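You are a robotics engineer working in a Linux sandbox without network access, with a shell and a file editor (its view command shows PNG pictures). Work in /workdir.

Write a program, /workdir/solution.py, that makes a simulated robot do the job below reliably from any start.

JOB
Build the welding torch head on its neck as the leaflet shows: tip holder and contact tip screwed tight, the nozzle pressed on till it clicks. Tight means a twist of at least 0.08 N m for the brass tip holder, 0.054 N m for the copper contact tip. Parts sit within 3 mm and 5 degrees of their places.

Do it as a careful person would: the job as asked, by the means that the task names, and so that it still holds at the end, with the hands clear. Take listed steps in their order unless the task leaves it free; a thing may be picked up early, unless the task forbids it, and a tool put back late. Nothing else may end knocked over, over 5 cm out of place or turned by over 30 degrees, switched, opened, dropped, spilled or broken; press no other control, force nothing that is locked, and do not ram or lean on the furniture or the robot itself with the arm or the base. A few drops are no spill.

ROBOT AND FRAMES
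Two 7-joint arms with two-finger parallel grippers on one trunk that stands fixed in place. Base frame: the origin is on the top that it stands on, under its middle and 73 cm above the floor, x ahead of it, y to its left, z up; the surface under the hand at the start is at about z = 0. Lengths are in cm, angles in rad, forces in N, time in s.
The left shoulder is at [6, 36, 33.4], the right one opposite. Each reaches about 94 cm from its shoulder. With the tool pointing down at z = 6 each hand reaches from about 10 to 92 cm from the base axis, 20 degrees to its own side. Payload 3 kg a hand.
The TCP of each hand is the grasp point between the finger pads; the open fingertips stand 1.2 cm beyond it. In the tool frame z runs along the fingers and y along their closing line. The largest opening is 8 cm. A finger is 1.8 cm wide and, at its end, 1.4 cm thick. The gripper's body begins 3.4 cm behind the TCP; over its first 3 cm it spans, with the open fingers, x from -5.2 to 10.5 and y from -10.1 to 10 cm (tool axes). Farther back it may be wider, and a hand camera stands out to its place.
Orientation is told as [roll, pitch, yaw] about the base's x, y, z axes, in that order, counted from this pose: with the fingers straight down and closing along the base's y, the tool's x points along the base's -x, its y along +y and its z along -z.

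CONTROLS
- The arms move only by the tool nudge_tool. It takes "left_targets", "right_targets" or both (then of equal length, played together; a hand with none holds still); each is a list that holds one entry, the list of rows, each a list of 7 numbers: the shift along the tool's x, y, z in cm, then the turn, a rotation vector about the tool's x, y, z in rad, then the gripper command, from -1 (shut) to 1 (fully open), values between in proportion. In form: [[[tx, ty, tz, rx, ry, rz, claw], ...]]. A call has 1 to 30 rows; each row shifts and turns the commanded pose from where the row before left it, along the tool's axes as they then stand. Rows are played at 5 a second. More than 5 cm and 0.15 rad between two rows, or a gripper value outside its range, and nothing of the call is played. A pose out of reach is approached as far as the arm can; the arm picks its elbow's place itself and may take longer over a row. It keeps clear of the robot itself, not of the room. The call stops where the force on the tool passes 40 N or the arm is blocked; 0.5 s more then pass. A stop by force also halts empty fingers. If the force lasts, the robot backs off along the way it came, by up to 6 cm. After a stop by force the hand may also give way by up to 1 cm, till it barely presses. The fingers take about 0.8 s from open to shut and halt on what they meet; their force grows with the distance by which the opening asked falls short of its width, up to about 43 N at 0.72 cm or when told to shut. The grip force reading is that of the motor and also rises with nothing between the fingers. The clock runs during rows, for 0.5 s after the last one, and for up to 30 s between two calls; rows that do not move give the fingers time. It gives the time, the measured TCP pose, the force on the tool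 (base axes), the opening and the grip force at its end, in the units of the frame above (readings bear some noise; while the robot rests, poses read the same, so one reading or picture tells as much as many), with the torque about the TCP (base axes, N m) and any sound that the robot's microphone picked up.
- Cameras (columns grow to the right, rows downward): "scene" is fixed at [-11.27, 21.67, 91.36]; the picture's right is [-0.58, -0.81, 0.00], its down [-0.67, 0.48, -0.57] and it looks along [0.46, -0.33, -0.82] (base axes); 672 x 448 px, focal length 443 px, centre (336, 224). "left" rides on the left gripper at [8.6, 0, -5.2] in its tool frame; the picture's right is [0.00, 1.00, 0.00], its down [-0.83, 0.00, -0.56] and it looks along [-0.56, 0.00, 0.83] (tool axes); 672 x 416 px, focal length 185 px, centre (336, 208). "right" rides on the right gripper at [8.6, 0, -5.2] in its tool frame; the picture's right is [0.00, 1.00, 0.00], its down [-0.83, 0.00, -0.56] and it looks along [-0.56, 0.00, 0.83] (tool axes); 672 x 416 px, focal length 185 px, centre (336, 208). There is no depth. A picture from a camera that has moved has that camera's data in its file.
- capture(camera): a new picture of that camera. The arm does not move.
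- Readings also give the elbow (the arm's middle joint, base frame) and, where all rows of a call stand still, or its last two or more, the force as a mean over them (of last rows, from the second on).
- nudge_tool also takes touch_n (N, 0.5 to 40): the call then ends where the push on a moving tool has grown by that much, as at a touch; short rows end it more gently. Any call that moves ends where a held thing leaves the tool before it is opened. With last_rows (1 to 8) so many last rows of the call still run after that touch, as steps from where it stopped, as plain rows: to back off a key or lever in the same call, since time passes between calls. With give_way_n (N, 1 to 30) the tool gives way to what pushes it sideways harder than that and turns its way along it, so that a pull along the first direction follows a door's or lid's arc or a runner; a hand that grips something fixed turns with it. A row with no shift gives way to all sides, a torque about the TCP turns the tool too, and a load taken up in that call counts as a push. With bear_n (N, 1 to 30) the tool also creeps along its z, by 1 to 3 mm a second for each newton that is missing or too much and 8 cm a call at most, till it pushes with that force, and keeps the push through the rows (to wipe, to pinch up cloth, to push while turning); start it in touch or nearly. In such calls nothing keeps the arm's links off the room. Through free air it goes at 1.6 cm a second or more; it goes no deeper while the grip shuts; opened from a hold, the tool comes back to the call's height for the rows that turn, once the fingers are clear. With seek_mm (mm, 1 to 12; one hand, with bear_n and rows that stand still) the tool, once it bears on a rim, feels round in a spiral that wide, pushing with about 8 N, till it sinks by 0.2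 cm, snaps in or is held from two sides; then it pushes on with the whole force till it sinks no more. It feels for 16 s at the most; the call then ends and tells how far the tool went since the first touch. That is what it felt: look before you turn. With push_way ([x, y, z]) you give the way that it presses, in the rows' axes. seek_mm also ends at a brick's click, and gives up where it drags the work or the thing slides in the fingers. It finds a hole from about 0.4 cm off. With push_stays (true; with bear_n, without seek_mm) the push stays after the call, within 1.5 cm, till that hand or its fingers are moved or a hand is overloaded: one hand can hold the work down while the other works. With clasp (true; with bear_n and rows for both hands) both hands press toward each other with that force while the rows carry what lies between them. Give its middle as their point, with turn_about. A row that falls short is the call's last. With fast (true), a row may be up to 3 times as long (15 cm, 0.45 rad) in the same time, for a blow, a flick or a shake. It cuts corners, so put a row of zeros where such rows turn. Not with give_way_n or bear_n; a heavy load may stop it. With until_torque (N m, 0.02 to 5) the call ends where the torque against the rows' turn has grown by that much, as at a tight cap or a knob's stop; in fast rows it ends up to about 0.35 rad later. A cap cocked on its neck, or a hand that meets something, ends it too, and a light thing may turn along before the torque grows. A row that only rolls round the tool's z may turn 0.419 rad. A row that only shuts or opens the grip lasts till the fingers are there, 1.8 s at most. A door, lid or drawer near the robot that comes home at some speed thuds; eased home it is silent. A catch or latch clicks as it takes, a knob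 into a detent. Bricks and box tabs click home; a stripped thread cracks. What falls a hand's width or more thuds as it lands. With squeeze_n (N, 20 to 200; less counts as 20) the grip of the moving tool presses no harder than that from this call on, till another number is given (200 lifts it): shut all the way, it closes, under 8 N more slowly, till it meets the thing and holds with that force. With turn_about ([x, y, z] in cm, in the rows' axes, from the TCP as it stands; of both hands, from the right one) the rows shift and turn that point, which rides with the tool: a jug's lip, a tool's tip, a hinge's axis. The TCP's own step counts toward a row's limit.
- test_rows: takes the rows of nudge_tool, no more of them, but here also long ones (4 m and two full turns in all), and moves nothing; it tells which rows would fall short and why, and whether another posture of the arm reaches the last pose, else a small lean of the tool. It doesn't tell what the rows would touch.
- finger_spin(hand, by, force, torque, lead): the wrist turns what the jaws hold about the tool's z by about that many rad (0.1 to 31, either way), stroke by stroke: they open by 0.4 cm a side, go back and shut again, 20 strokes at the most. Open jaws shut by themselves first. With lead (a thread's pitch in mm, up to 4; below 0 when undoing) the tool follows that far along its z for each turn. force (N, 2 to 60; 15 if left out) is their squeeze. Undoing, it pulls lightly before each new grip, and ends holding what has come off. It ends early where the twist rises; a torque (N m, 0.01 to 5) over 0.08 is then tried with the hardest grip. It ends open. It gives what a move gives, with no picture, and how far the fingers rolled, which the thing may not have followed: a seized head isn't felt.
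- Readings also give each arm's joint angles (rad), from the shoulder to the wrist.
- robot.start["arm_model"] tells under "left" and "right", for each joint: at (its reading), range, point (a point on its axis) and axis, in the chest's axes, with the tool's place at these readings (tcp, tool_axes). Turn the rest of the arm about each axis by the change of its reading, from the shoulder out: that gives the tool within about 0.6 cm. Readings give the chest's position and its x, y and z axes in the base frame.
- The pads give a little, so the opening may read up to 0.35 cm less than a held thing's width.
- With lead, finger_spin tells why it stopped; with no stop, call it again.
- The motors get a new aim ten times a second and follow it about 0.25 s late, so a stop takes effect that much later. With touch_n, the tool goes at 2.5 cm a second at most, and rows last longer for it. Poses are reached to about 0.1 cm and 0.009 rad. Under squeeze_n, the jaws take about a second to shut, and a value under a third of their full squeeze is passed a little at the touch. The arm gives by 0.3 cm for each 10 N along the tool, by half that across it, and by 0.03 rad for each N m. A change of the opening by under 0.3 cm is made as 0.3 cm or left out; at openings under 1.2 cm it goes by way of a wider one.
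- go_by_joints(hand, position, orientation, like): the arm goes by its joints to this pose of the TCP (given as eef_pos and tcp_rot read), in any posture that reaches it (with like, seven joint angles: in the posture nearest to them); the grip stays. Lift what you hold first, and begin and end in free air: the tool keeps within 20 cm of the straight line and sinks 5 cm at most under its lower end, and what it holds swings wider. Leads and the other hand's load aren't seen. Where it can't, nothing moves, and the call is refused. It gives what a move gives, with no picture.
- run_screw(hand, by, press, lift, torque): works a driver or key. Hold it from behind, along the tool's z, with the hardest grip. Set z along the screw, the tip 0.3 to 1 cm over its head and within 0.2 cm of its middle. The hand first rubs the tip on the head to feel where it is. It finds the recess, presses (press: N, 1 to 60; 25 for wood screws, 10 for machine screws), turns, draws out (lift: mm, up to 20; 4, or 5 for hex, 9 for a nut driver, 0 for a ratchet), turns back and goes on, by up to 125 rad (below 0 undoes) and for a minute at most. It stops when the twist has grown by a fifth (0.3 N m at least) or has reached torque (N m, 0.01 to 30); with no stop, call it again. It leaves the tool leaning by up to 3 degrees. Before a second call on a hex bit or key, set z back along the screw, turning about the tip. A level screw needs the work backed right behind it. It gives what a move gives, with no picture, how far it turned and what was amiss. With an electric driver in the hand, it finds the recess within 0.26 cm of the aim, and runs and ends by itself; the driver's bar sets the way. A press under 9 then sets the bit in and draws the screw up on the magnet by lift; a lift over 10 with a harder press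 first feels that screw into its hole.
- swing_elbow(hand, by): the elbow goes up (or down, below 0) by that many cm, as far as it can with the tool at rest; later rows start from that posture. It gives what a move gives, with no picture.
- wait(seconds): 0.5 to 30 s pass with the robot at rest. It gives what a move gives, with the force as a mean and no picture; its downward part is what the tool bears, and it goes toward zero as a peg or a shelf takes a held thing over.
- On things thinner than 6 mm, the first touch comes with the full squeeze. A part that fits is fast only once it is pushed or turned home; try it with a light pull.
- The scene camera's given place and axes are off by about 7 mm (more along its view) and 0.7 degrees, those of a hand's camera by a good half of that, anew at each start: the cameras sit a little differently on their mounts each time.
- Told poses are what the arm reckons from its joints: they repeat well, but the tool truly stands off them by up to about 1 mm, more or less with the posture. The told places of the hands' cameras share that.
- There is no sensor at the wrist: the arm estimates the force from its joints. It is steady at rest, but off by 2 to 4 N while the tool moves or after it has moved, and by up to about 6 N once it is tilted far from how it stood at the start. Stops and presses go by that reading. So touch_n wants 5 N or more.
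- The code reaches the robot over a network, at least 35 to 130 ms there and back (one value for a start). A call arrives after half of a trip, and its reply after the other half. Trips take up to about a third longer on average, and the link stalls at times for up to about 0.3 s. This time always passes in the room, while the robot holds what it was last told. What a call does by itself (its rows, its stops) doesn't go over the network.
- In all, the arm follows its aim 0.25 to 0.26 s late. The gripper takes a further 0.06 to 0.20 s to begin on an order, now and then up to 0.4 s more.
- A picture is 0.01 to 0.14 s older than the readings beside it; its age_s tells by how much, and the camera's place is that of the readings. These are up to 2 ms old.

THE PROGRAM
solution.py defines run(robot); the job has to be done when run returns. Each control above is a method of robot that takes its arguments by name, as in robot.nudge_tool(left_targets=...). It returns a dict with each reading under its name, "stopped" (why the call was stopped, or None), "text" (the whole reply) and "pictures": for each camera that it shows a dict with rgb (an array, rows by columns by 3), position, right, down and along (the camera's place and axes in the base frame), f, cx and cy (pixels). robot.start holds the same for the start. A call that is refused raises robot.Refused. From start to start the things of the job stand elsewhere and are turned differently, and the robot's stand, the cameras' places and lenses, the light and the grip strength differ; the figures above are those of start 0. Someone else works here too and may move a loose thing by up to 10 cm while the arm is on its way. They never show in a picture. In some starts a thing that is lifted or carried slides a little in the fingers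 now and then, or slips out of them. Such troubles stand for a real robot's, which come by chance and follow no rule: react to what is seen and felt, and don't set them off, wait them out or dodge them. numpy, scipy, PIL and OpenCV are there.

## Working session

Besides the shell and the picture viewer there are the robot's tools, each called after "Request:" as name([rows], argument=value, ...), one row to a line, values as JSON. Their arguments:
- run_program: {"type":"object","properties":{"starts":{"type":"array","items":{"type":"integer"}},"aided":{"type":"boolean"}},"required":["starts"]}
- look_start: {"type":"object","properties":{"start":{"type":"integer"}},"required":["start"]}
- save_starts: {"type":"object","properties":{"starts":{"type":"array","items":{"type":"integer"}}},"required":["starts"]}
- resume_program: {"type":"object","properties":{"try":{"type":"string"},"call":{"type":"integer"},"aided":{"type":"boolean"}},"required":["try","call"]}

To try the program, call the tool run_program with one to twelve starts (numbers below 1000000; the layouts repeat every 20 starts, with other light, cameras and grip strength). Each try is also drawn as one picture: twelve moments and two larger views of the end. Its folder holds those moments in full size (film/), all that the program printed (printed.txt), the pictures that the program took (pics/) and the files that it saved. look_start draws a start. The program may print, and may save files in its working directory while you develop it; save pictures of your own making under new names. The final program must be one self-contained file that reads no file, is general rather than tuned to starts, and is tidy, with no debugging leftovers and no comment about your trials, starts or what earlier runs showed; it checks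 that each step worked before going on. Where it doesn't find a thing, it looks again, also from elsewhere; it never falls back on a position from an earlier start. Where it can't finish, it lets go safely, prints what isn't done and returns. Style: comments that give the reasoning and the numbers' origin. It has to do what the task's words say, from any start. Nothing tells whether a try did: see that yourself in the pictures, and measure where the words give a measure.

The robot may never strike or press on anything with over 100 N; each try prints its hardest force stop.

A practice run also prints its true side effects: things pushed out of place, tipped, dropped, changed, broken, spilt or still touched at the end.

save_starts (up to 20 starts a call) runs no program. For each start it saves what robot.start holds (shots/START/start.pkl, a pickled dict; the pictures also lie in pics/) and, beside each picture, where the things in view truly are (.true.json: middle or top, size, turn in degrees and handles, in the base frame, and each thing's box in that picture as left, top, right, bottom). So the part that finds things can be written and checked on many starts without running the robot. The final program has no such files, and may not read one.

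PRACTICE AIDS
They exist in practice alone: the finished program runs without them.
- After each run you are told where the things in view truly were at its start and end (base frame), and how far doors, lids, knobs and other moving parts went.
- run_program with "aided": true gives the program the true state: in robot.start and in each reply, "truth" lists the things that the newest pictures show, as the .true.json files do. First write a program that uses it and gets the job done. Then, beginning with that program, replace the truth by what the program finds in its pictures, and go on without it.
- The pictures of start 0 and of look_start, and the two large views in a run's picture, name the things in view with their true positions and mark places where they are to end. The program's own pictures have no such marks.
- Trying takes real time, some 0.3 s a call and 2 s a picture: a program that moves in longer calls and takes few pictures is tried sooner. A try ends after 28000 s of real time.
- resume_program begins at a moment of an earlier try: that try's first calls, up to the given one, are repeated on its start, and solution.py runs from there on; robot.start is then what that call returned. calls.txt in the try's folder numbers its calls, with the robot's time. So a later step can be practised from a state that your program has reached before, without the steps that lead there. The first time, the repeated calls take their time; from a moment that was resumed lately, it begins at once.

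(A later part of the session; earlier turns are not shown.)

```bash
cd /workdir; wc -l src/*.py; cat mk.sh; cat src/70_job.py
```

```text
   75 src/10_basics.py
  174 src/20_camera.py
  195 src/30_parts.py
  308 src/45_room.py
   65 src/48_joints.py
  267 src/50_arm.py
  149 src/55_grasps.py
  105 src/60_sight.py
  442 src/70_job.py
 1780 total
#!/bin/bash
cd /workdir; cat src/*.py "$@" > solution.py; python3 -c "exec(open('solution.py').read())"


# ---------------------------------------------------------------- the job

NADIR = frame([-0.56, 0, -0.83], np.array([-1.0, 0, 0]))  # the hand's camera looks straight down
# How far above its seat a part comes to rest when it is merely set on: a screw on its first
# thread, the nozzle on its spring.
STANDS_PROUD = {RING: 0.0, HOLDER: 0.5, DIFFUSER: 0.0, TIP: 0.45, NOZZLE: 1.05}
SEATED = 0.3  # the job's tolerance
THREADS = {HOLDER: (1.25, 0.08), TIP: (1.0, 0.054)}  # the pitch in mm, and the twist that counts as tight
BACK_OFF = 4.0  # rad: 0.8 mm on the holder's thread, which frees the ring


class Cell:
    """The robot at its bench."""

    def __init__(self, robot):
        self.robot, self.reply = robot, robot.start
        self.room = Room()
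        self.arms = [Arm(self, hand) for hand in ("left", "right")]
        self.surveys = 0
        self.fitter = None  # the arm that has brought the present part to the neck

    def other(self, arm):
        return self.arms[arm is self.arms[0]]

    def go(self, arm, p, R, then=None):
        """One arm works at a time; the other makes way."""
        self.other(arm).rest()
        arm.travel(p, R, then)

    def arm_for(self, p, R):
        """The arm that reaches a pose: by choice one that is half stretched there, and at work already."""
        def effort(arm):
            return abs(np.linalg.norm((p - arm.joints.shoulder)[:2]) - 54) + 6 * arm.resting

        return next((arm for arm in sorted(self.arms, key=effort) if arm.reaches(p, R)), None)

    # -------- getting to know the bench

    def withdraw(self):
        """The hands start out over the leaflets, too near the wall to swing round."""
        for arm in self.arms:
            arm.play(arm.rows(np.r_[min(arm.p[0], 42), arm.p[1], HIGH_Z]) + 2 * STILL)
        self.park()

    def lookouts(self, arm):
        """Three poses high over the bench; each survey has other ones."""
        shift = np.array([(0, 0, 0), (-4, 9, 0), (-1, -9, 2)][self.surveys % 3])
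        return [((place + shift) * [1, arm.side, 1], R)
                for place, R in (([24.0, -10, 30], NADIR), ([41.0, 4, 30], NADIR), ([38.0, 16, 30], down(0)))]

    def calibrate_camera(self, arm):
        """The fingers at three openings, and against two backgrounds, are the camera's target."""
        first, second, _ = self.lookouts(arm)
        self.go(arm, *first)
        pictures = []
        for opening in (1.2, 4.0, 8.0):
            arm.set_opening(opening)
            pictures.append((arm.picture(), arm.opening))
        arm.move(*second)
        mount, share = calibrate(pictures + [(arm.picture(), arm.opening)])
        if share < 0.75:
            raise Trouble(f"the {arm.hand} camera does not show its fingers clearly")
        bench = pictures[-1][0]["rgb"][100:260, 150:520].reshape(-1, 3)
        arm.mount, arm.gain = mount, 128 / np.median(bench, 0)

    def survey(self):
        """Look over the whole bench with both cameras, and find the parts on it."""
        views, room = [], self.room
        try:
            for arm in sorted(self.arms, key=lambda arm: arm.resting):
                if arm.mount is None:
                    self.calibrate_camera(arm)
                for k, (p, R) in enumerate(self.lookouts(arm)):
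                    if k == 0:
                        self.go(arm, p, R)
                        arm.set_opening(8.0)
                    else:
                        arm.move(p, R)
                    views.append(arm.look())
        finally:
            self.surveys += 1
        if not room.neck:
            if not room.survey(views):
                raise Trouble("the neck or the leaflet does not show")
            for view in views:
                view.screens += room.screens()
        room.locate(views, 0.45 if self.surveys <= 3 else 0.3)  # in the end, a faint likeness is worth a close look

    def at_neck(self, arm, height, swing=0.0):
        """The hand straight over the neck, turned so that its wrist is at ease."""
        return (arm.neck or self.room.neck).point(height - NECK.seat), down(swing - 0.5 * arm.side)

    def measure_neck(self, arm):
        """An arm's readings are off by up to 1 mm, so each measures the neck for itself, in the
        posture in which it will work there. Views from three sides also give the height."""
        views = []
        self.go(arm, *self.at_neck(arm, 13.0))
        arm.set_opening(8.0)
        for swing in (-1.2, 1.2, 0.0):
            arm.move(*self.at_neck(arm, 13.0, swing))
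            views.append(arm.look())
        steps = np.linspace(-0.4, 0.4, 9)
        score, neck = search([self.room.neck], views, grid(steps, steps, steps / 2))[0]
        if score < 0.4:
            raise Trouble("the neck does not show from close by")
        arm.neck = refine(neck, views, np.eye(3), [0.2, 0.2, 0.1, 1e-3, 1e-3, 1e-3])
        self.room.place_stand(arm.neck, self.room.stand[1])  # from high up it was good to 0.2 cm only

    def prepare(self):
        if not self.room.neck:
            self.withdraw()
        while self.surveys < 3 and len(self.room.loose) < len(PARTS) or not self.room.neck:
            self.survey()
        for arm in sorted(self.arms, key=lambda arm: arm.resting):
            if not arm.neck:
                self.measure_neck(arm)

    # -------- picking a part up

    def lose(self, shape):
        """Someone has moved the part, or something else was taken for it."""
        self.room.doubted[shape].append(self.room.loose.pop(shape).at)
        raise Trouble(f"the {shape.name} is not where it was seen")

    def inspect(self, shape):
        """Find a part and look at it closely, one that lies from its ends and its side; returns the views."""
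        room, views = self.room, []
        if shape not in room.loose:
            self.survey()
        if shape not in room.loose:
            raise Trouble(f"the {shape.name} does not show")
        for p, R in viewpoints(room.loose[shape], room):
            arm = all(view.axes[:, 0] @ R[:, 1] < 0.1 for view in views) and self.arm_for(p, R)
            if arm:
                self.go(arm, p, R)
                arm.set_opening(8.0)
                views.append(arm.look())
                if len(views) == (2 if standing(room.loose[shape]) else 3):
                    break
        if not views:
            self.lose(shape)
        place = room.loose[shape].at * [1, 1, 0]
        score, solid = best_resting_pose(shape, place, room.floors(place), views, 0.9, 2.5)
        if score < 0.45 or not shows(views[-1], solid):
            self.lose(shape)
        room.loose[shape] = settle(solid, views)
        return views

    def look_again(self, arm, shape, views):
        """One more look at a loose part, which someone may have moved meanwhile."""
        views.append(arm.look())
        if not shows(views[-1], self.room.loose[shape]):
            self.lose(shape)
        self.room.loose[shape] = settle(self.room.loose[shape], views)
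        return self.room.loose[shape]

    def choose_grasp(self, solid):
        for grasp in clear_grasps(solid, self.room):
            arm = self.arm_for(grasp.p, grasp.R)
            if arm:
                return arm, grasp
        del self.room.loose[solid.shape]
        raise Trouble(f"no hand can get at the {solid.shape.name}")

    def straddle(self, shape, views):
        """Bring open fingers down round a part, looking on the way; returns the arm and its grasp."""
        for _ in range(4):
            solid = self.room.loose[shape]
            arm, grasp = self.choose_grasp(solid)
            self.go(arm, grasp.p + 3.5 * UP, grasp.R, then=(grasp.p, grasp.R))
            arm.set_opening(grasp.opening)
            seen = self.look_again(arm, shape, views)
            if seen.axis @ solid.axis < 0.9 or np.linalg.norm(seen.at - solid.at) > 0.25:
                continue
            solid, grasp = seen, follow(grasp, solid, seen)
            arm.move(grasp.p + 3.0 * UP, grasp.R)
            if grasp.purpose == "drag":
                return arm, grasp
            if arm.feel(grasp.p, grasp.R) and arm.p[2] > grasp.p[2] + 0.25:
                arm.unreached.append((grasp.p, grasp.R))
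                raise Trouble(f"something is in the fingers' way at the {shape.name}")
            seen = self.look_again(arm, shape, views)
            if seen.axis @ solid.axis > 0.9:
                grasp = follow(grasp, solid, seen)
                arm.move(grasp.p, grasp.R)
                return arm, grasp
        self.lose(shape)

    def pick(self, shape):
        """Take a part off the bench; returns the arm, and what its grasp is good for."""
        arm, grasp = self.straddle(shape, self.inspect(shape))
        solid = self.room.loose.pop(shape)
        if grasp.purpose != "drag":
            arm.grip(solid)
        elif arm.feel(grasp.p - 0.5 * UP):
            # After a touch the hand barely presses; 0.2 cm deeper it presses with some 5 N.
            deeper = arm.aim[0] - 0.2 * UP, arm.aim[1]
            arm.play(rows_through([arm.aim] + line(deeper, (deeper[0] + grasp.way, deeper[1]), 0.3)), touch_n=15)
        arm.rise(grasp.p[2] + 3.5)
        return arm, grasp.purpose

    def set_down(self, arm):
        """Put what a hand holds on a free part of the bench."""
        pose = next((pose for pose in free_places(arm.held, self.room) if arm.reaches(*pose)), None)
        if not pose:
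            raise Trouble("there is no free place on the bench")
        self.go(arm, pose[0] + 2.5 * UP, pose[1], then=pose)
        arm.feel(*pose)
        arm.check_hold()
        solid = arm.held.out_of(arm.p, arm.R)
        arm.let_go()
        self.room.loose[solid.shape] = solid
        arm.move(arm.p + (4 + solid.at[2]) * UP)

    def clear_neck(self):
        """The growing head would be in the way of a hand that reaches for a part close to the neck."""
        for shape, solid in list(self.room.loose.items()):
            if shape is not RING and np.linalg.norm((solid.at - self.room.neck.at)[:2]) < 5:
                arm, _ = self.pick(shape)
                if arm.held:
                    self.set_down(arm)

    def check_grip(self, arm):
        """See how the part sits in the fingers now; returns it in the base frame."""
        solid = refit_held(arm.held.out_of(arm.p, arm.R), arm.look(), arm.p, arm.R)
        arm.held = solid.into(arm.p, arm.R)
        return solid

    def hand_over(self, giver):
        """A part that lay is held across the fingers. The other hand takes it by its top end,
        at right angles to the first, and so has it along its own axis; returns that hand."""
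        taker, shape = self.other(giver), giver.held.shape
        # Here both hands can lean by 45 degrees, and keep clear of what is built.
        meeting = np.array([36.0, 0, max(15, self.room.top + 6.5)])
        giver.travel(meeting, frame([0, -giver.side, -1], np.array([0, giver.side, -1.0])))
        solid, views = self.check_grip(giver), []

        def pose(offset, roll=0.0):
            # The taker's fingertips, 1.2 cm beyond its TCP, stay 0.2 cm short of the giver's fingers.
            corners = giver.p + np.array([(-0.9, 0, 1.2), (-0.9, 0, -0.2)]) @ giver.R.T
            height = max(shape.top_grip, np.max((corners - solid.point(0)) @ solid.axis) + 1.4)
            # A part that has swung toward the giver's palm would bring the two hands together.
            if not -0.2 < solid.axis @ giver.R[:, 2] < 0.6 or height > shape.length + 0.7:
                raise Trouble(f"the {shape.name} sits badly in the fingers")
            R = frame(-solid.axis, giver.R[:, 2])
            return solid.point(height) + R @ offset, R @ turn([0, 0, roll])

        taker.set_opening(2 * shape.radius + 2.0)
        self.room.loose[shape] = solid  # to be kept clear of
        try:
            taker.travel(*pose([-3, 0, -6]), then=pose([0, 0, 0]))
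        finally:
            del self.room.loose[shape]
        # The first view shows the top end; the second, with the wrist rolled, how deep the part
        # sits in the giver's fingers, which is where it will sit across the taker's.
        roll, steps = 1.3 * np.sign(taker.roll_room()), np.linspace(-0.4, 0.4, 9)
        for offset, roll in (([-3, 0, -6], 0), ([0, 0, -4], roll), ([0, 0, -4], 0), ([0, 0, 0], 0)):
            taker.move(*pose(offset, roll))
            views.append(taker.look())
            giver.check_hold()
            shifts = grid(steps, steps, steps if len(views) == 2 else [0.0]) @ taker.R.T
            score, solid = search([solid], views, shifts)[0]
            solid = refine(solid, views, giver.R, [0.15, 0.15, 0.15, 1e-3, 0.03, 0.01])
            if score < 0.35 or (shape is HOLDER and wide_bore_votes(solid, views) < -0.05):
                raise Trouble(f"the {shape.name} does not show its top end to the other hand")
        taker.move(*pose([0, 0, 0]))
        taker.grip(solid)
        giver.let_go()
        giver.move(giver.p - 7 * giver.R[:, 2])
        giver.rest()
        return taker

    def fetch(self, shape):
        """Get a part into a hand by its top end; returns that arm."""
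        for _ in range(6):
            arm, purpose = self.pick(shape)
            if purpose in ("fit", "pass"):
                return self.hand_over(arm) if purpose == "pass" else arm
            if arm.held:
                self.set_down(arm)
        raise Trouble(f"the {shape.name} won't lie so that it can be taken")

    # -------- fitting it

    def put_on(self, arm):
        """Lower the held part onto the neck as far as it goes by itself, and let go."""
        shape, self.fitter = arm.held.shape, arm
        above, rest = self.room.top + 0.8, shape.seat + STANDS_PROUD[shape]

        def pose(bottom):
            p, R = self.at_neck(arm, bottom)
            R = R @ bend(arm.held.axis, -UP)
            return p - R @ arm.held.point(0), R

        def bottom():
            arm.check_hold()
            return arm.held.out_of(arm.p, arm.R).point(0)[2]

        for _ in range(3):
            self.go(arm, *pose(above + 1.2), then=pose(rest))
            self.check_grip(arm)
            arm.move(*pose(above))
            arm.feel(*pose(rest - 0.2))
            if shape in THREADS:  # it goes on by a mere 0.3 cm, so only the feel tells hole from rim
                on = arm.seek() and bottom() < rest + 0.4
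            else:  # a part that is well on, but binds, drops home once it is let go
                if bottom() > rest + 0.15:
                    arm.seek()
                on = bottom() < max(rest + 0.15, self.room.top - 1.0)
            if on:
                arm.let_go()
                return
            arm.rise(pose(above + 1.2)[0][2])
        raise Trouble(f"the {shape.name} catches on a rim")

    def take_hold(self, arm, shape, height):
        """Open fingers round the part on the neck, centred on it."""
        self.go(arm, *self.at_neck(arm, height + 2.5))
        arm.set_opening(2 * shape.radius + 1.0)
        arm.feel(*self.at_neck(arm, height))

    def take_off(self, arm, solid):
        """Lift a part that has stuck on its way down, to put it on anew."""
        self.take_hold(arm, solid.shape, solid.point(solid.shape.top_grip)[2])
        arm.grip(solid)
        arm.rise(self.room.top + 2.0 + solid.shape.top_grip)

    def spin(self, arm, shape, by, force, torque):
        return arm.call("finger_spin", hand=arm.hand, by=by, force=force, torque=torque,
                        lead=THREADS[shape][0] * (1 if by > 0 else -1))

    def run_down(self, arm, solid):
        """Turn a part down its thread; returns how far the fingers rolled till it felt tight, or None."""
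        shape, rolled = solid.shape, 0.0
        self.take_hold(arm, shape, solid.point(shape.length - (0.2 if shape is HOLDER else 0.8))[2])
        for _ in range(3):  # the thread takes up to five turns, and a call makes two or three
            stopped = self.spin(arm, shape, 31, 22, 1.5 * THREADS[shape][1])
            rolled += self.reply["fingers rolled"]
            if stopped:
                return rolled if "rose to the torque" in stopped else None
        return None

    def screw(self, arm, solid):
        """Screw a part home and tighten it; true if the wrist felt it tight."""
        shape, rolled = solid.shape, self.run_down(arm, solid)
        # The holder may bind on the edge of a ring that lies off centre, which feels just like its
        # seat. So it is backed off and run down again, till it goes no farther than the time before.
        for _ in range(3 if shape is HOLDER else 0):
            if rolled is None or rolled < BACK_OFF + 0.1:
                break
            self.spin(arm, shape, -BACK_OFF, 60, 0.3)
            rolled = self.run_down(arm, self.room.on_neck(shape, arm.neck))
        if rolled is not None:  # a little more for a margin; the fingers slip at about twice the twist
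            self.spin(arm, shape, 1.0, 30, 1.8 * THREADS[shape][1])
        arm.let_go()
        return rolled is not None

    def press(self, arm, solid):
        """Press the nozzle home; true if it clicked, or was down already and took the push."""
        self.take_hold(arm, NOZZLE, solid.point(NOZZLE.top_grip)[2])
        arm.grip(solid)
        # It snaps in at about 12 N; the arm gives 0.75 cm under the 25 N that are allowed.
        pushed = arm.feel(*self.at_neck(arm, NOZZLE.seat + NOZZLE.top_grip - 1.0), force=25)
        clicked = bool(self.reply.get("heard"))
        arm.let_go()
        return clicked or (pushed and solid.point(0)[2] < NOZZLE.seat + SEATED)

    def look_at_neck(self, arm, shape):
        """The part as it stands on the neck, or None. One view can't tell higher from farther off."""
        height = shape.seat + STANDS_PROUD[shape] + shape.length + 2.0
        arm.rise(height)
        arm.set_opening(6.0)
        self.go(arm, *self.at_neck(arm, height))
        views = []
        for swing in (1.3 * arm.side, 0.0):
            arm.move(*self.at_neck(arm, height, swing))
            views.append(arm.look())
        return find_on_neck(self.room.on_neck(shape, arm.neck), views)

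    def fit(self, shape):
        """Each step is chosen by what the neck shows after the one before."""
        fast = not STANDS_PROUD[shape]
        for _ in range(6):
            seen = self.fitter and shape not in self.room.loose and self.look_at_neck(self.fitter, shape)
            if not seen:
                self.put_on(self.fetch(shape))
                continue
            gap = seen.point(0)[2] - shape.seat
            if fast and gap < SEATED:
                self.room.built.append(shape)
                self.fitter = None
                return
            if not STANDS_PROUD[shape] or gap > STANDS_PROUD[shape] + 0.5:
                self.take_off(self.fitter, seen)
                self.put_on(self.fitter)
            else:
                fast = self.press(self.fitter, seen) if shape is NOZZLE else self.screw(self.fitter, seen)
        raise Trouble(f"the {shape.name} won't go home")

    # -------- the whole

    def recover(self):
        """Back empty hands out the way they came, and put down what a hand holds."""
        for arm in sorted(self.arms, key=lambda arm: arm.held is not None):
            if arm.held and arm.opening > 0.5:
                self.set_down(arm)
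            elif not arm.resting:
                if arm.claw == -1:
                    arm.let_go(1.0)
                if arm.p[2] < 30:
                    arm.play(arm.rows(arm.p - 5 * arm.R[:, 2], step=1.0))

    def park(self):
        for arm in sorted(self.arms, key=lambda arm: -arm.side * arm.p[1]):
            arm.rest()

    def persist(self, step, *arguments):
        """Try a step until it works, with the hands freed after each failure; true if it did."""
        for attempt in range(15):
            try:
                if attempt:
                    self.recover()
                step(*arguments)
                return True
            except (Trouble, self.robot.Refused) as trouble:
                print(f"Attempt {attempt + 1}: {trouble}.")
        return False


def run(robot):
    cell = Cell(robot)
    if cell.persist(cell.prepare):
        cell.persist(cell.clear_neck)
        for shape in PARTS:
            if not cell.persist(cell.fit, shape):
                cell.persist(cell.recover)
                break
    cell.persist(cell.park)
    missing = [shape.name for shape in PARTS if shape not in cell.room.built]
    print("Not fitted: " + ", ".join(missing) + "." if missing else "The torch head is built.")
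```

```bash
cd /workdir; cat src/10_basics.py src/20_camera.py src/30_parts.py
```

```text
"""Builds a welding torch head on its neck: insulator ring, tip holder (screwed), gas diffuser,
contact tip (screwed) and gas nozzle (pressed till it clicks), in the leaflet's order.

Each hand camera is first calibrated on its own fingers. A survey from high up then finds the
neck, the loose parts and what must not be touched. Parts are placed by fitting their outlines,
as turned shapes, to the pictures, and are looked at again on the way down to them. A part that
stands is taken from above; one that lies is passed to the other hand, which takes it by its top
end. It is lowered onto the neck by feel, and each further step is chosen by what the neck then
shows. After a slip, or where a part has been moved, the robot frees its hands and looks afresh.

Lengths are in cm, angles in rad and forces in N. A pose is a place p with a matrix R whose
columns are the tool's axes, both in the base frame. The sizes of the parts and of the bench's
fittings were measured in the hand cameras' pictures; none of their places is assumed.
"""
from typing import NamedTuple

import cv2
import numpy as np
from scipy import ndimage
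from scipy.optimize import least_squares
from scipy.spatial.transform import Rotation

UP = np.array([0.0, 0.0, 1.0])
TOOL_DOWN = np.diag([-1.0, 1.0, -1.0])  # the tool's axes at roll = pitch = yaw = 0


# ---------------------------------------------------------------- geometry

def unit(v):
    return v / np.linalg.norm(v, axis=-1, keepdims=True)


def turn(rotvec):
    return Rotation.from_rotvec(rotvec).as_matrix()


def rotvec_of(R):
    return Rotation.from_matrix(R).as_rotvec()


def angle_between(A, B):
    return np.linalg.norm(rotvec_of(A.T @ B))


def bend(a, b):
    """The shortest turn from direction a to direction b."""
    normal = np.cross(a, b)
    return turn(unit(normal + 1e-12) * np.arctan2(np.linalg.norm(normal), a @ b))


def heading(angle):
    return np.array([np.cos(angle), np.sin(angle), 0.0])


def frame(z, x):
    """Axes with this z, and an x as near as can be to the one given."""
    z = unit(np.asarray(z, float))
    x = unit(x - z * np.dot(x, z))
    return np.column_stack([x, np.cross(z, x), z])


def down(yaw):
    """The tool pointing straight down; its camera then looks toward heading(yaw)."""
    return frame(-UP, -heading(yaw))


def across(axis):
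    """Two unit vectors square to an axis and to each other."""
    F = frame(axis, np.eye(3)[np.argmin(np.abs(axis))])
    return F[:, 0], F[:, 1]


def grid(*spans):
    """All combinations of the values along each axis."""
    return np.stack(np.meshgrid(*spans, indexing="ij"), -1).reshape(-1, len(spans))


# ---------------------------------------------------------------- cameras

# The hand camera as built, in the tool frame (from the robot's description).
CAMERA_AT = np.array([8.63, 0.0, -5.18])
CAMERA_AXES = frame([-0.5618, 0.0, 0.8273], np.array([0.0, 1.0, 0.0]))


def mounted(error):
    """Place and axes of a hand camera in the tool frame, given how it sits off on its mount."""
    return CAMERA_AT + CAMERA_AXES @ error[:3], CAMERA_AXES @ turn(error[3:6])


def sample(image, pixels):
    """An image's values between pixel centres, which lie at half-integer places."""
    grid = (pixels.reshape(-1, pixels.shape[-2], 2) - 0.5).astype(np.float32)
    found = cv2.remap(image, grid, None, cv2.INTER_LINEAR, borderMode=cv2.BORDER_REPLICATE)
    return found.reshape(pixels.shape[:-1] + image.shape[2:])


def gripper_boxes(opening):
    """The hand as boxes (low and high corners) in the tool frame, after the robot's description
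    and pictures of one hand taken by the other. Its own camera sees the first five."""
    w = opening / 2 - 0.05
    return np.array([
        ((-0.9, w, -0.6), (0.9, w + 1.4, 1.2)), ((-0.9, -w - 1.4, -0.6), (0.9, -w, 1.2)),  # fingertips
        ((-1.1, w + 0.2, -3.4), (1.1, w + 2.7, -0.6)), ((-1.1, -w - 2.7, -3.4), (1.1, -w - 0.2, -0.6)),
        ((-2.1, -10.3, -11), (2.1, 10.3, -3.4)),  # body, which widens toward the wrist
        ((-2.7, -4.5, -11), (2.7, 4.5, -5)), ((-3.2, -4.5, -11), (3.2, 4.5, -7)),
        ((-5.3, -1.7, -8.1), (0, 1.7, -4.3)),  # the box on its back
        ((0, -0.6, -10), (5.5, 0.6, -7.6)), ((5.5, -0.6, -9), (8, 0.6, -6.6)),  # the camera's stalk
        ((7.3, -1.4, -8.5), (10.8, 1.4, -4.7)),  # the camera
        ((-3.3, -10.3, -16), (3.3, 10.3, -10.5)), ((-5.2, -5.2, -30), (5.2, 5.2, -10))])  # wrist


def behind(screen, eye, points):
    """Which points are hidden from the eye by a screen: (place, axes, boxes in that frame)."""
    p, R, boxes = screen
    rays = R.T @ (points - eye).reshape(-1, 3).T + 1e-9
    low, high = np.moveaxis(boxes - (eye - p) @ R, 1, 0)[..., None] / rays
    enter, leave = np.minimum(low, high).max(1), np.maximum(low, high).min(1)
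    return np.any((enter < leave) & (enter < 1) & (leave > 0), 0).reshape(points.shape[:-1])


class View:
    """A picture with the place and axes (right, down, along) of its camera, and the screens
    known to stand in it. `gain` turns the bench's colour into a mid grey."""

    def __init__(self, picture, at, axes, screens=(), gain=1.0):
        self.rgb = (picture["rgb"] * gain).astype(np.float32)
        self.f = picture["f"]
        self.centre = np.array([picture["cx"], picture["cy"]])
        self.at, self.axes, self.screens = at, axes, list(screens)

    def project(self, points):
        local = (points - self.at) @ self.axes
        return local[..., :2] / np.maximum(local[..., 2:], 0.1) * self.f + self.centre

    def inside(self, pixels, margin=2):
        size = np.array(self.rgb.shape[1::-1])
        return np.all((pixels > margin) & (pixels < size - margin), axis=-1)

    def sees(self, points):
        """Which points are in the picture and behind no screen."""
        seen = ((points - self.at) @ self.axes[:, 2] > 1) & self.inside(self.project(points))
        for screen in self.screens:
            seen &= ~behind(screen, self.at, points)
        return seen

    def unscreened(self):
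        """The picture's pixels that show no screen."""
        pixels = np.stack(np.meshgrid(*[np.arange(n) + 0.5 for n in self.rgb.shape[1::-1]]), -1)
        rays = np.dstack([(pixels - self.centre) / self.f, np.ones(pixels.shape[:2])]) @ self.axes.T
        return cv2.erode(np.float32(self.sees(self.at + 100 * rays)), np.ones((9, 9)))

    def normals(self, points, tangents, outward):
        """Picture places of points on an edge, and the edge's normals toward the side `outward`."""
        pixels = self.project(points)
        along = unit(self.project(points + 0.01 * tangents) - pixels + 1e-9)
        normal = along[:, ::-1] * [-1, 1]
        side = np.sum(normal * (self.project(points + 0.01 * outward) - pixels), 1)
        return pixels, normal * np.where(side < 0, -1, 1)[:, None]

    def find_edges(self, pixels, normals, reach, channels, rise):
        """The steepest step within `reach` pixels along each normal, and its steepness.

        `channels` maps colours to the values that matter, `rise` their slopes to the one sought."""
        steps = np.arange(-reach - 2, reach + 2.01, 0.25)
        line = pixels[:, None] + steps[:, None] * normals[:, None]
        aside = (normals[:, ::-1] * [-1, 1])[:, None]
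        profile = sum(sample(self.rgb, line + k * aside) for k in (-1, 0, 1)) / 3
        slope = rise(4 * ndimage.gaussian_filter1d(channels(profile), 3, axis=1, order=1))
        liked = slope * (1 - 0.4 * (steps / reach) ** 2)  # of two like steps, the nearer
        peak = (slope >= np.roll(slope, 1, 1)) & (slope > np.roll(slope, -1, 1)) & (np.abs(steps) <= reach)
        rows, i = np.arange(len(pixels)), np.argmax(np.where(peak, liked, -1e9)[:, 1:-1], 1) + 1
        a, b, c = slope[rows, i - 1], slope[rows, i], slope[rows, i + 1]
        offset = steps[i] + 0.125 * (a - c) / np.minimum(a - 2 * b + c, -1e-6)
        good = peak[rows, i] & self.inside(pixels, reach + 2)
        return pixels + np.where(good, offset, 0)[:, None] * normals, np.where(good, b, 0)


def improve(e, misses, weights, far):
    """Least squares for unknowns e, each counted in its expected spread, which holds it near nil.
    Misses beyond `far` are weighed down afresh in each round."""
    for _ in range(4):
        miss = misses(e)
        slopes = np.column_stack([(misses(e + 1e-3 * d) - miss) / 1e-3 for d in np.eye(len(e))])
        trust = weights ** 2 / (1 + (miss / far) ** 2)
        e = e - np.linalg.solve(slopes.T * trust @ slopes + np.eye(len(e)), slopes.T * trust @ miss + e)
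    return e


def pad_edges(opening):
    """Sharp edges of the black finger pads in the tool frame: points, tangents and outward sides.
    The sizes were measured with a calibrated camera."""
    x, tip, root = 0.822, 1.02, -0.515  # the pad's half width and its two ends
    rows = []
    for side in (1, -1):
        flip, shift = np.array([1, side, 1]), np.array([0, side * opening / 2, 0])
        for a, b, out, n in (((x, 0.1, tip), (x, 0.7, tip), (0, 0, 1), 5),
                             ((-x, 0.05, root), (-x, 0.6, root), (-1, 0, 0), 5),
                             ((x, 0.92, tip), (x, 0.92, root), (0, 1, 0), 12),
                             ((x, 0.785, root), (-x, 0.785, root), (0, 1, 0), 8)):
            a, b = a * flip + shift, b * flip + shift
            rows += [(a + (b - a) * t, b - a, out * flip) for t in np.linspace(0.15, 0.85, n)]
    return [np.array(column) for column in zip(*rows)]


def rough_shift(pictures):
    """A camera's shift on its mount from the open pads' middles: across its view by where they
    are, along it by how far apart they look. Only the pads are dark against every background."""
    picture, opening = max(pictures, key=lambda pair: pair[1])
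    greys = [other["rgb"].mean(2) for other, width in pictures if width > opening - 0.2]
    dark = np.all([grey < 0.55 * np.median(grey[240:350]) for grey in greys], 0).astype(np.float32)
    cover = cv2.blur(dark, (21, 43))  # a pad's size in pixels
    pads = np.array([[0.0, side * (opening / 2 + 0.4), 0.25] for side in (-1, 1)])

    def expected(shift):
        return View(picture, *mounted(np.r_[shift, 0, 0, 0])).project(pads)

    seen = []
    for u, v in expected(np.zeros(3)).astype(int):
        window = cover[v - 20:v + 21, u - 20:u + 21]
        seen.append(np.argwhere(window >= 0.98 * window.max()).mean(0)[::-1] + [u - 19.5, v - 19.5])
    return least_squares(lambda shift: (expected(shift) - seen).ravel(), np.zeros(3)).x


def calibrate(pictures):
    """How a hand camera sits on its mount, from (picture, opening) pairs of the empty fingers.

    Returns the mount's error and the share of the pads' edges that fit it."""
    # The mount is stated to be good to some 0.4 cm and 0.004 rad an axis. The last unknown is by
    # how many pixels blur moves the edges.
    spread = np.array([0.4] * 3 + [0.004] * 3 + [0.3])
    e = np.r_[rough_shift(pictures), 0, 0, 0, 0] / spread
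    for reach in (6, 4, 2.5, 2):
        found, count = [], 0
        for picture, opening in pictures:
            points, tangents, outward = pad_edges(opening)
            view = View(picture, *mounted(e * spread))
            pixels, normals = view.normals(points, tangents, outward)
            edges, steep = view.find_edges(pixels, normals, reach, lambda rgb: rgb.mean(2), lambda slope: slope)
            found.append((view, points[steep > 3], edges[steep > 3], normals[steep > 3]))
            count += len(points)

        def misses(e):
            for view, *_ in found:
                view.at, view.axes = mounted(e * spread)
            return e[6] * spread[6] + np.concatenate([np.sum((view.project(points) - edges) * normals, 1)
                                                      for view, points, edges, normals in found])

        e = improve(e, misses, 1 / 0.5, 0.15 * reach)  # an edge point is good to 0.5 px
    return (e * spread)[:6], np.sum(np.abs(misses(e)) < 0.6) / count


# ---------------------------------------------------------------- the parts, and finding them

def warmth(rgb):
    """Red less blue as a share of the brightness. Shadows and highlights don't change it: it is
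    -0.3 on the blue stand, nil on the bench, and 0.02 to 0.04 on nickel and on cream plastic."""
    return (rgb[..., 0] - rgb[..., 2]) / (rgb.sum(-1) + 30)


class Finish(NamedTuple):
    """A vivid finish has a hue in degrees, and a mix of red, green and blue that is nil on grey.
    A pale one shows by its warmth, and by steps of brightness as far as these can be trusted."""
    hue: float = None
    mix: tuple = None
    trust: float = 0.0

    def channels(self, rgb):
        """How much of the finish there is, scaled like a grey level, and the grey level."""
        tint = rgb @ self.mix if self.mix else 1500 * np.clip(warmth(rgb), -0.015, 0.04)
        return np.float32(np.stack([tint, rgb.mean(-1)], -1))

    def step(self, slopes, mouth, aloft):
        """The step sought across an edge, from the channels' slopes away from the surface: the
        finish fades at the outline, and a bore's mouth is dark. Aloft, a pale part may show
        against the leaflet's paper, which is as warm; there any step will do."""
        tint, grey = slopes[..., 0], slopes[..., 1]
        outline = np.hypot(tint / 2, grey) if aloft and not self.mix else self.trust * np.abs(grey) - tint
        return np.where(mouth, -grey, outline)

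    def shows(self, rgb):
        """How much each pixel looks like this finish, from 0 to 1."""
        hue, saturation, value = cv2.cvtColor(rgb, cv2.COLOR_RGB2HSV).transpose(2, 0, 1)
        vivid = np.clip((saturation - 0.2) / 0.2, 0, 1)
        if self.mix:
            return vivid * np.exp(-(((hue - self.hue + 180) % 360 - 180) / 13) ** 2)
        # The blurred edge of a vivid thing looks pale and warm, too, and so may a black thing.
        pale = (1 - ndimage.maximum_filter(vivid, 5)) * np.clip((value - 50) / 30, 0, 1)
        return pale * np.clip(warmth(rgb) / 0.02, -0.5, 1)


BRASS, COPPER, RED = Finish(45, (0.5, 0.5, -1)), Finish(22, (1, -0.3, -0.7)), Finish(8, (1, -0.7, -0.3))
CREAM, NICKEL = Finish(trust=0.5), Finish(trust=0.1)  # nickel's highlights are not its outline


class Shape:
    """A turned part: (height, radius) up its outside, the radii of the mouths of its bores at the
    bottom and at the top, and where its bottom end belongs. All were measured in pictures.
    `grips` are the TCP's heights up the part for a hand across its lower half and for one from above."""

    def __init__(self, name, finish, profile, bores, seat, grips=(None, None)):
        self.name, self.finish, self.bores, self.seat = name, finish, bores, seat
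        self.low_grip, self.top_grip = grips
        self.length, self.radius = profile[-1][0], max(r for _, r in profile)
        closed = np.array([(0, 0), *profile, (self.length, 0)])
        self.s, self.r = closed[:, 0] - self.length / 2, closed[:, 1]
        self.reversible = bores[0] == bores[1] and profile[0][1] == profile[-1][1]


RING = Shape("insulator ring", CREAM, [(0, 0.975), (1.2, 0.975)], (0.65, 0.65), 7.0, (None, 1.35))
HOLDER = Shape("tip holder", BRASS, [(0, 0.7), (2.52, 0.7), (2.6, 0.62)], (0.48, 0.35), 8.2, (0.38, 2.6))
DIFFUSER = Shape("gas diffuser", RED, [(0, 0.975), (2.2, 0.975)], (0.77, 0.77), 8.2, (0.2, 2.0))
TIP = Shape("contact tip", COPPER, [(0, 0.21), (0.1, 0.3), (0.7, 0.3), (0.7, 0.5), (2.45, 0.5), (3.1, 0.27)],
            (0, 0), 10.1, (0.5, 2.8))
NOZZLE = Shape("gas nozzle", NICKEL, [(0, 1.23), (5.2, 1.23), (7.8, 0.93)], (1.04, 0.78), 5.5, (2.0, 4.9))
PARTS = (RING, HOLDER, DIFFUSER, TIP, NOZZLE)  # in the leaflet's order
# The neck's brass end: the shoulder that takes the ring, and the threaded stud.
NECK = Shape("neck", BRASS, [(0, 0.575), (1.2, 0.575), (1.2, 0.4), (1.9, 0.4), (2.0, 0.3)], (0, 0), 7.0)


class Solid(NamedTuple):
    """A shape with the place of its middle, and its axis from the bottom end to the top."""
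    shape: Shape
    at: np.ndarray
    axis: np.ndarray

    @property
    def aloft(self):
        return self.at[2] > 8.5

    def point(self, height):
        return self.at + np.multiply.outer(np.asarray(height) - self.shape.length / 2, self.axis)

    def out_of(self, p, R):
        """From the frame of a tool at this pose into the base frame."""
        return Solid(self.shape, p + R @ self.at, R @ self.axis)

    def into(self, p, R):
        return Solid(self.shape, (self.at - p) @ R, self.axis @ R)

    def flipped(self):
        return Solid(self.shape, self.at, -self.axis)

    def contains(self, points):
        s = (points - self.at) @ self.axis
        r = np.linalg.norm(points - self.at - s[..., None] * self.axis, axis=-1)
        return r < np.interp(s, self.shape.s, self.shape.r, 0, 0) - 0.03

    def edges(self, view):
        """What a view shows of the outline and of a bore's mouth: points, tangents, sides away
        from the part's own surface, and which of them belong to the mouth."""
        shape, axis = self.shape, self.axis
        height = (view.at - self.at) @ axis
        front = view.at - self.at - height * axis
        distance, front = np.linalg.norm(front), unit(front + 1e-9)
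        aside = np.cross(axis, front)

        def radial(angle):
            return np.multiply.outer(np.cos(angle), front) + np.multiply.outer(np.sin(angle), aside)

        rows = []  # height, radius, angle, tangent (round, along, out), side (out, along), mouth
        s, r = shape.s, shape.r
        ds, dr = unit(np.column_stack([np.diff(s), np.diff(r)])).T
        round_ = np.linspace(0, 2 * np.pi, 36, endpoint=False)
        facing = (ds * (distance * np.cos(round_)[:, None] - r[1:]) - dr * (height - s[1:])) > 0
        for i in range(1, len(ds)):
            # A rim is outline where only one of the two faces that meet in it is turned to the eye.
            rows += [(s[i], r[i], a, 1, 0, 0, ds[i - 1] + ds[i], -dr[i - 1] - dr[i], 0)
                     for a in round_[facing[:, i - 1] != facing[:, i]][::1 if r[i] > 0.45 else 2]]
            # A cone or cylinder is outline along the two lines where the line of sight grazes it.
            graze = (r[i] + dr[i] / max(ds[i], 1e-9) * (height - s[i])) / max(distance, 1e-9)
            if ds[i] > 0 and abs(graze) < 1:
                n = int((s[i + 1] - s[i]) / (0.2 * shape.radius) + 0.5)
                rows += [(s[i] + t * (s[i + 1] - s[i]), r[i] + t * (r[i + 1] - r[i]), sign * np.arccos(graze),
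                          0, ds[i], dr[i], ds[i], -dr[i], 0)
                         for t in (np.arange(n) + 0.5) / max(n, 1) for sign in (1, -1)]
        for end, bore in zip((-1, 1), shape.bores):
            if bore and end * height - shape.length / 2 > 0.3 * distance:
                rows += [(end * shape.length / 2, bore, a, 1, 0, 0, -1, 0, 1) for a in round_[::2]]
        table = np.array(rows)
        out, round_ = radial(table[:, 2]), radial(table[:, 2] + np.pi / 2)
        points = self.at + table[:, :1] * axis + table[:, 1:2] * out
        tangents = table[:, 3:4] * round_ + table[:, 4:5] * axis + table[:, 5:6] * out
        sides, mouth = table[:, 6:7] * out + table[:, 7:8] * axis, table[:, 8] > 0
        sight = points + np.linspace(-2, 2, 20)[:, None, None] * unit(view.at - points)
        keep = view.sees(points) & (mouth | ~self.contains(sight).any(0))
        return points[keep], tangents[keep], sides[keep], mouth[keep]


def search(guesses, views, shifts=np.zeros((1, 3)), blur=1.0):
    """Try each guess at each shift. Returns (score, solid) for each guess, the best first.

    The score is the mean cosine between the picture's gradient and the edge's normal, so it
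    hardly depends on the light; gradients no steeper than the grain count for little."""
    finish = guesses[0].shape.finish
    scores, counts = np.zeros((len(guesses), len(shifts))), np.zeros((len(guesses), 1))
    for view in views:
        smooth = cv2.GaussianBlur(finish.channels(view.rgb), (0, 0), blur)
        slopes = [cv2.Sobel(smooth, cv2.CV_32F, *d, ksize=1) / 2 for d in ((1, 0), (0, 1))]
        for k, guess in enumerate(guesses):
            points, tangents, sides, mouth = guess.edges(view)
            if len(points) < 8:
                continue
            pixels, normals = view.normals(points, tangents, sides)
            pixels = pixels + (view.project(guess.at + shifts) - view.project(guess.at))[:, None]
            (gx, gy), (nx, ny) = (sample(slope, pixels) for slope in slopes), np.float32(normals.T[..., None])
            over, along = (finish.step(slope, mouth, guess.aloft) for slope in (gx * nx + gy * ny, gx * ny - gy * nx))
            scores[k] += np.sum(over / np.sqrt(over ** 2 + along ** 2 + 16 / blur), 1)
            counts[k] += len(points)
    scores /= counts + 15  # so that a few edge points can't score high by chance
    found = [(row.max(), guess._replace(at=guess.at + shifts[row.argmax()])) for row, guess in zip(scores, guesses)]
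    return sorted(found, key=lambda pair: -pair[0])


def refine(solid, views, axes, spread, reaches=(3, 2, 1.5)):
    """Fit a solid to the edges in the views. `spread` is how far it is expected to be off: three
    shifts along and three turns about `axes`."""
    def moved(e):
        return guess.at + axes @ (e[:3] * spread[:3]), turn(axes @ (e[3:] * spread[3:]))

    def misses(e):
        at, R = moved(e)
        return np.concatenate([np.sum((view.project(at + local @ R.T) - edges) * normals, 1)
                               for view, local, edges, normals in found])

    guess, finish, e = solid, solid.shape.finish, np.zeros(6)
    for reach in reaches:
        found, weights = [], []
        for view in views:
            points, tangents, sides, mouth = solid.edges(view)
            if len(points) < 8:
                continue
            pixels, normals = view.normals(points, tangents, sides)
            edges, steep = view.find_edges(pixels, normals, reach, finish.channels,
                                           lambda slopes: finish.step(slopes, mouth[:, None], guess.aloft))
            keep = steep > 2.5  # grey levels a pixel; the grain reaches about 1.5
            found.append((view, (points[keep] - solid.at) @ moved(e)[1], edges[keep], normals[keep]))
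            # Neighbouring edge points err alike, so each counts as good to 1 px at best. A mouth's
            # edge is a chamfer, whose look changes with the light, so it weighs less.
            weights.append((np.minimum(steep / 8, 1) * np.where(mouth, 0.5, 1))[keep])
        if found:
            e = improve(e, misses, np.concatenate(weights), 0.3 * reach)
        at, R = moved(e)
        solid = Solid(guess.shape, at, R @ guess.axis)
    return solid
```

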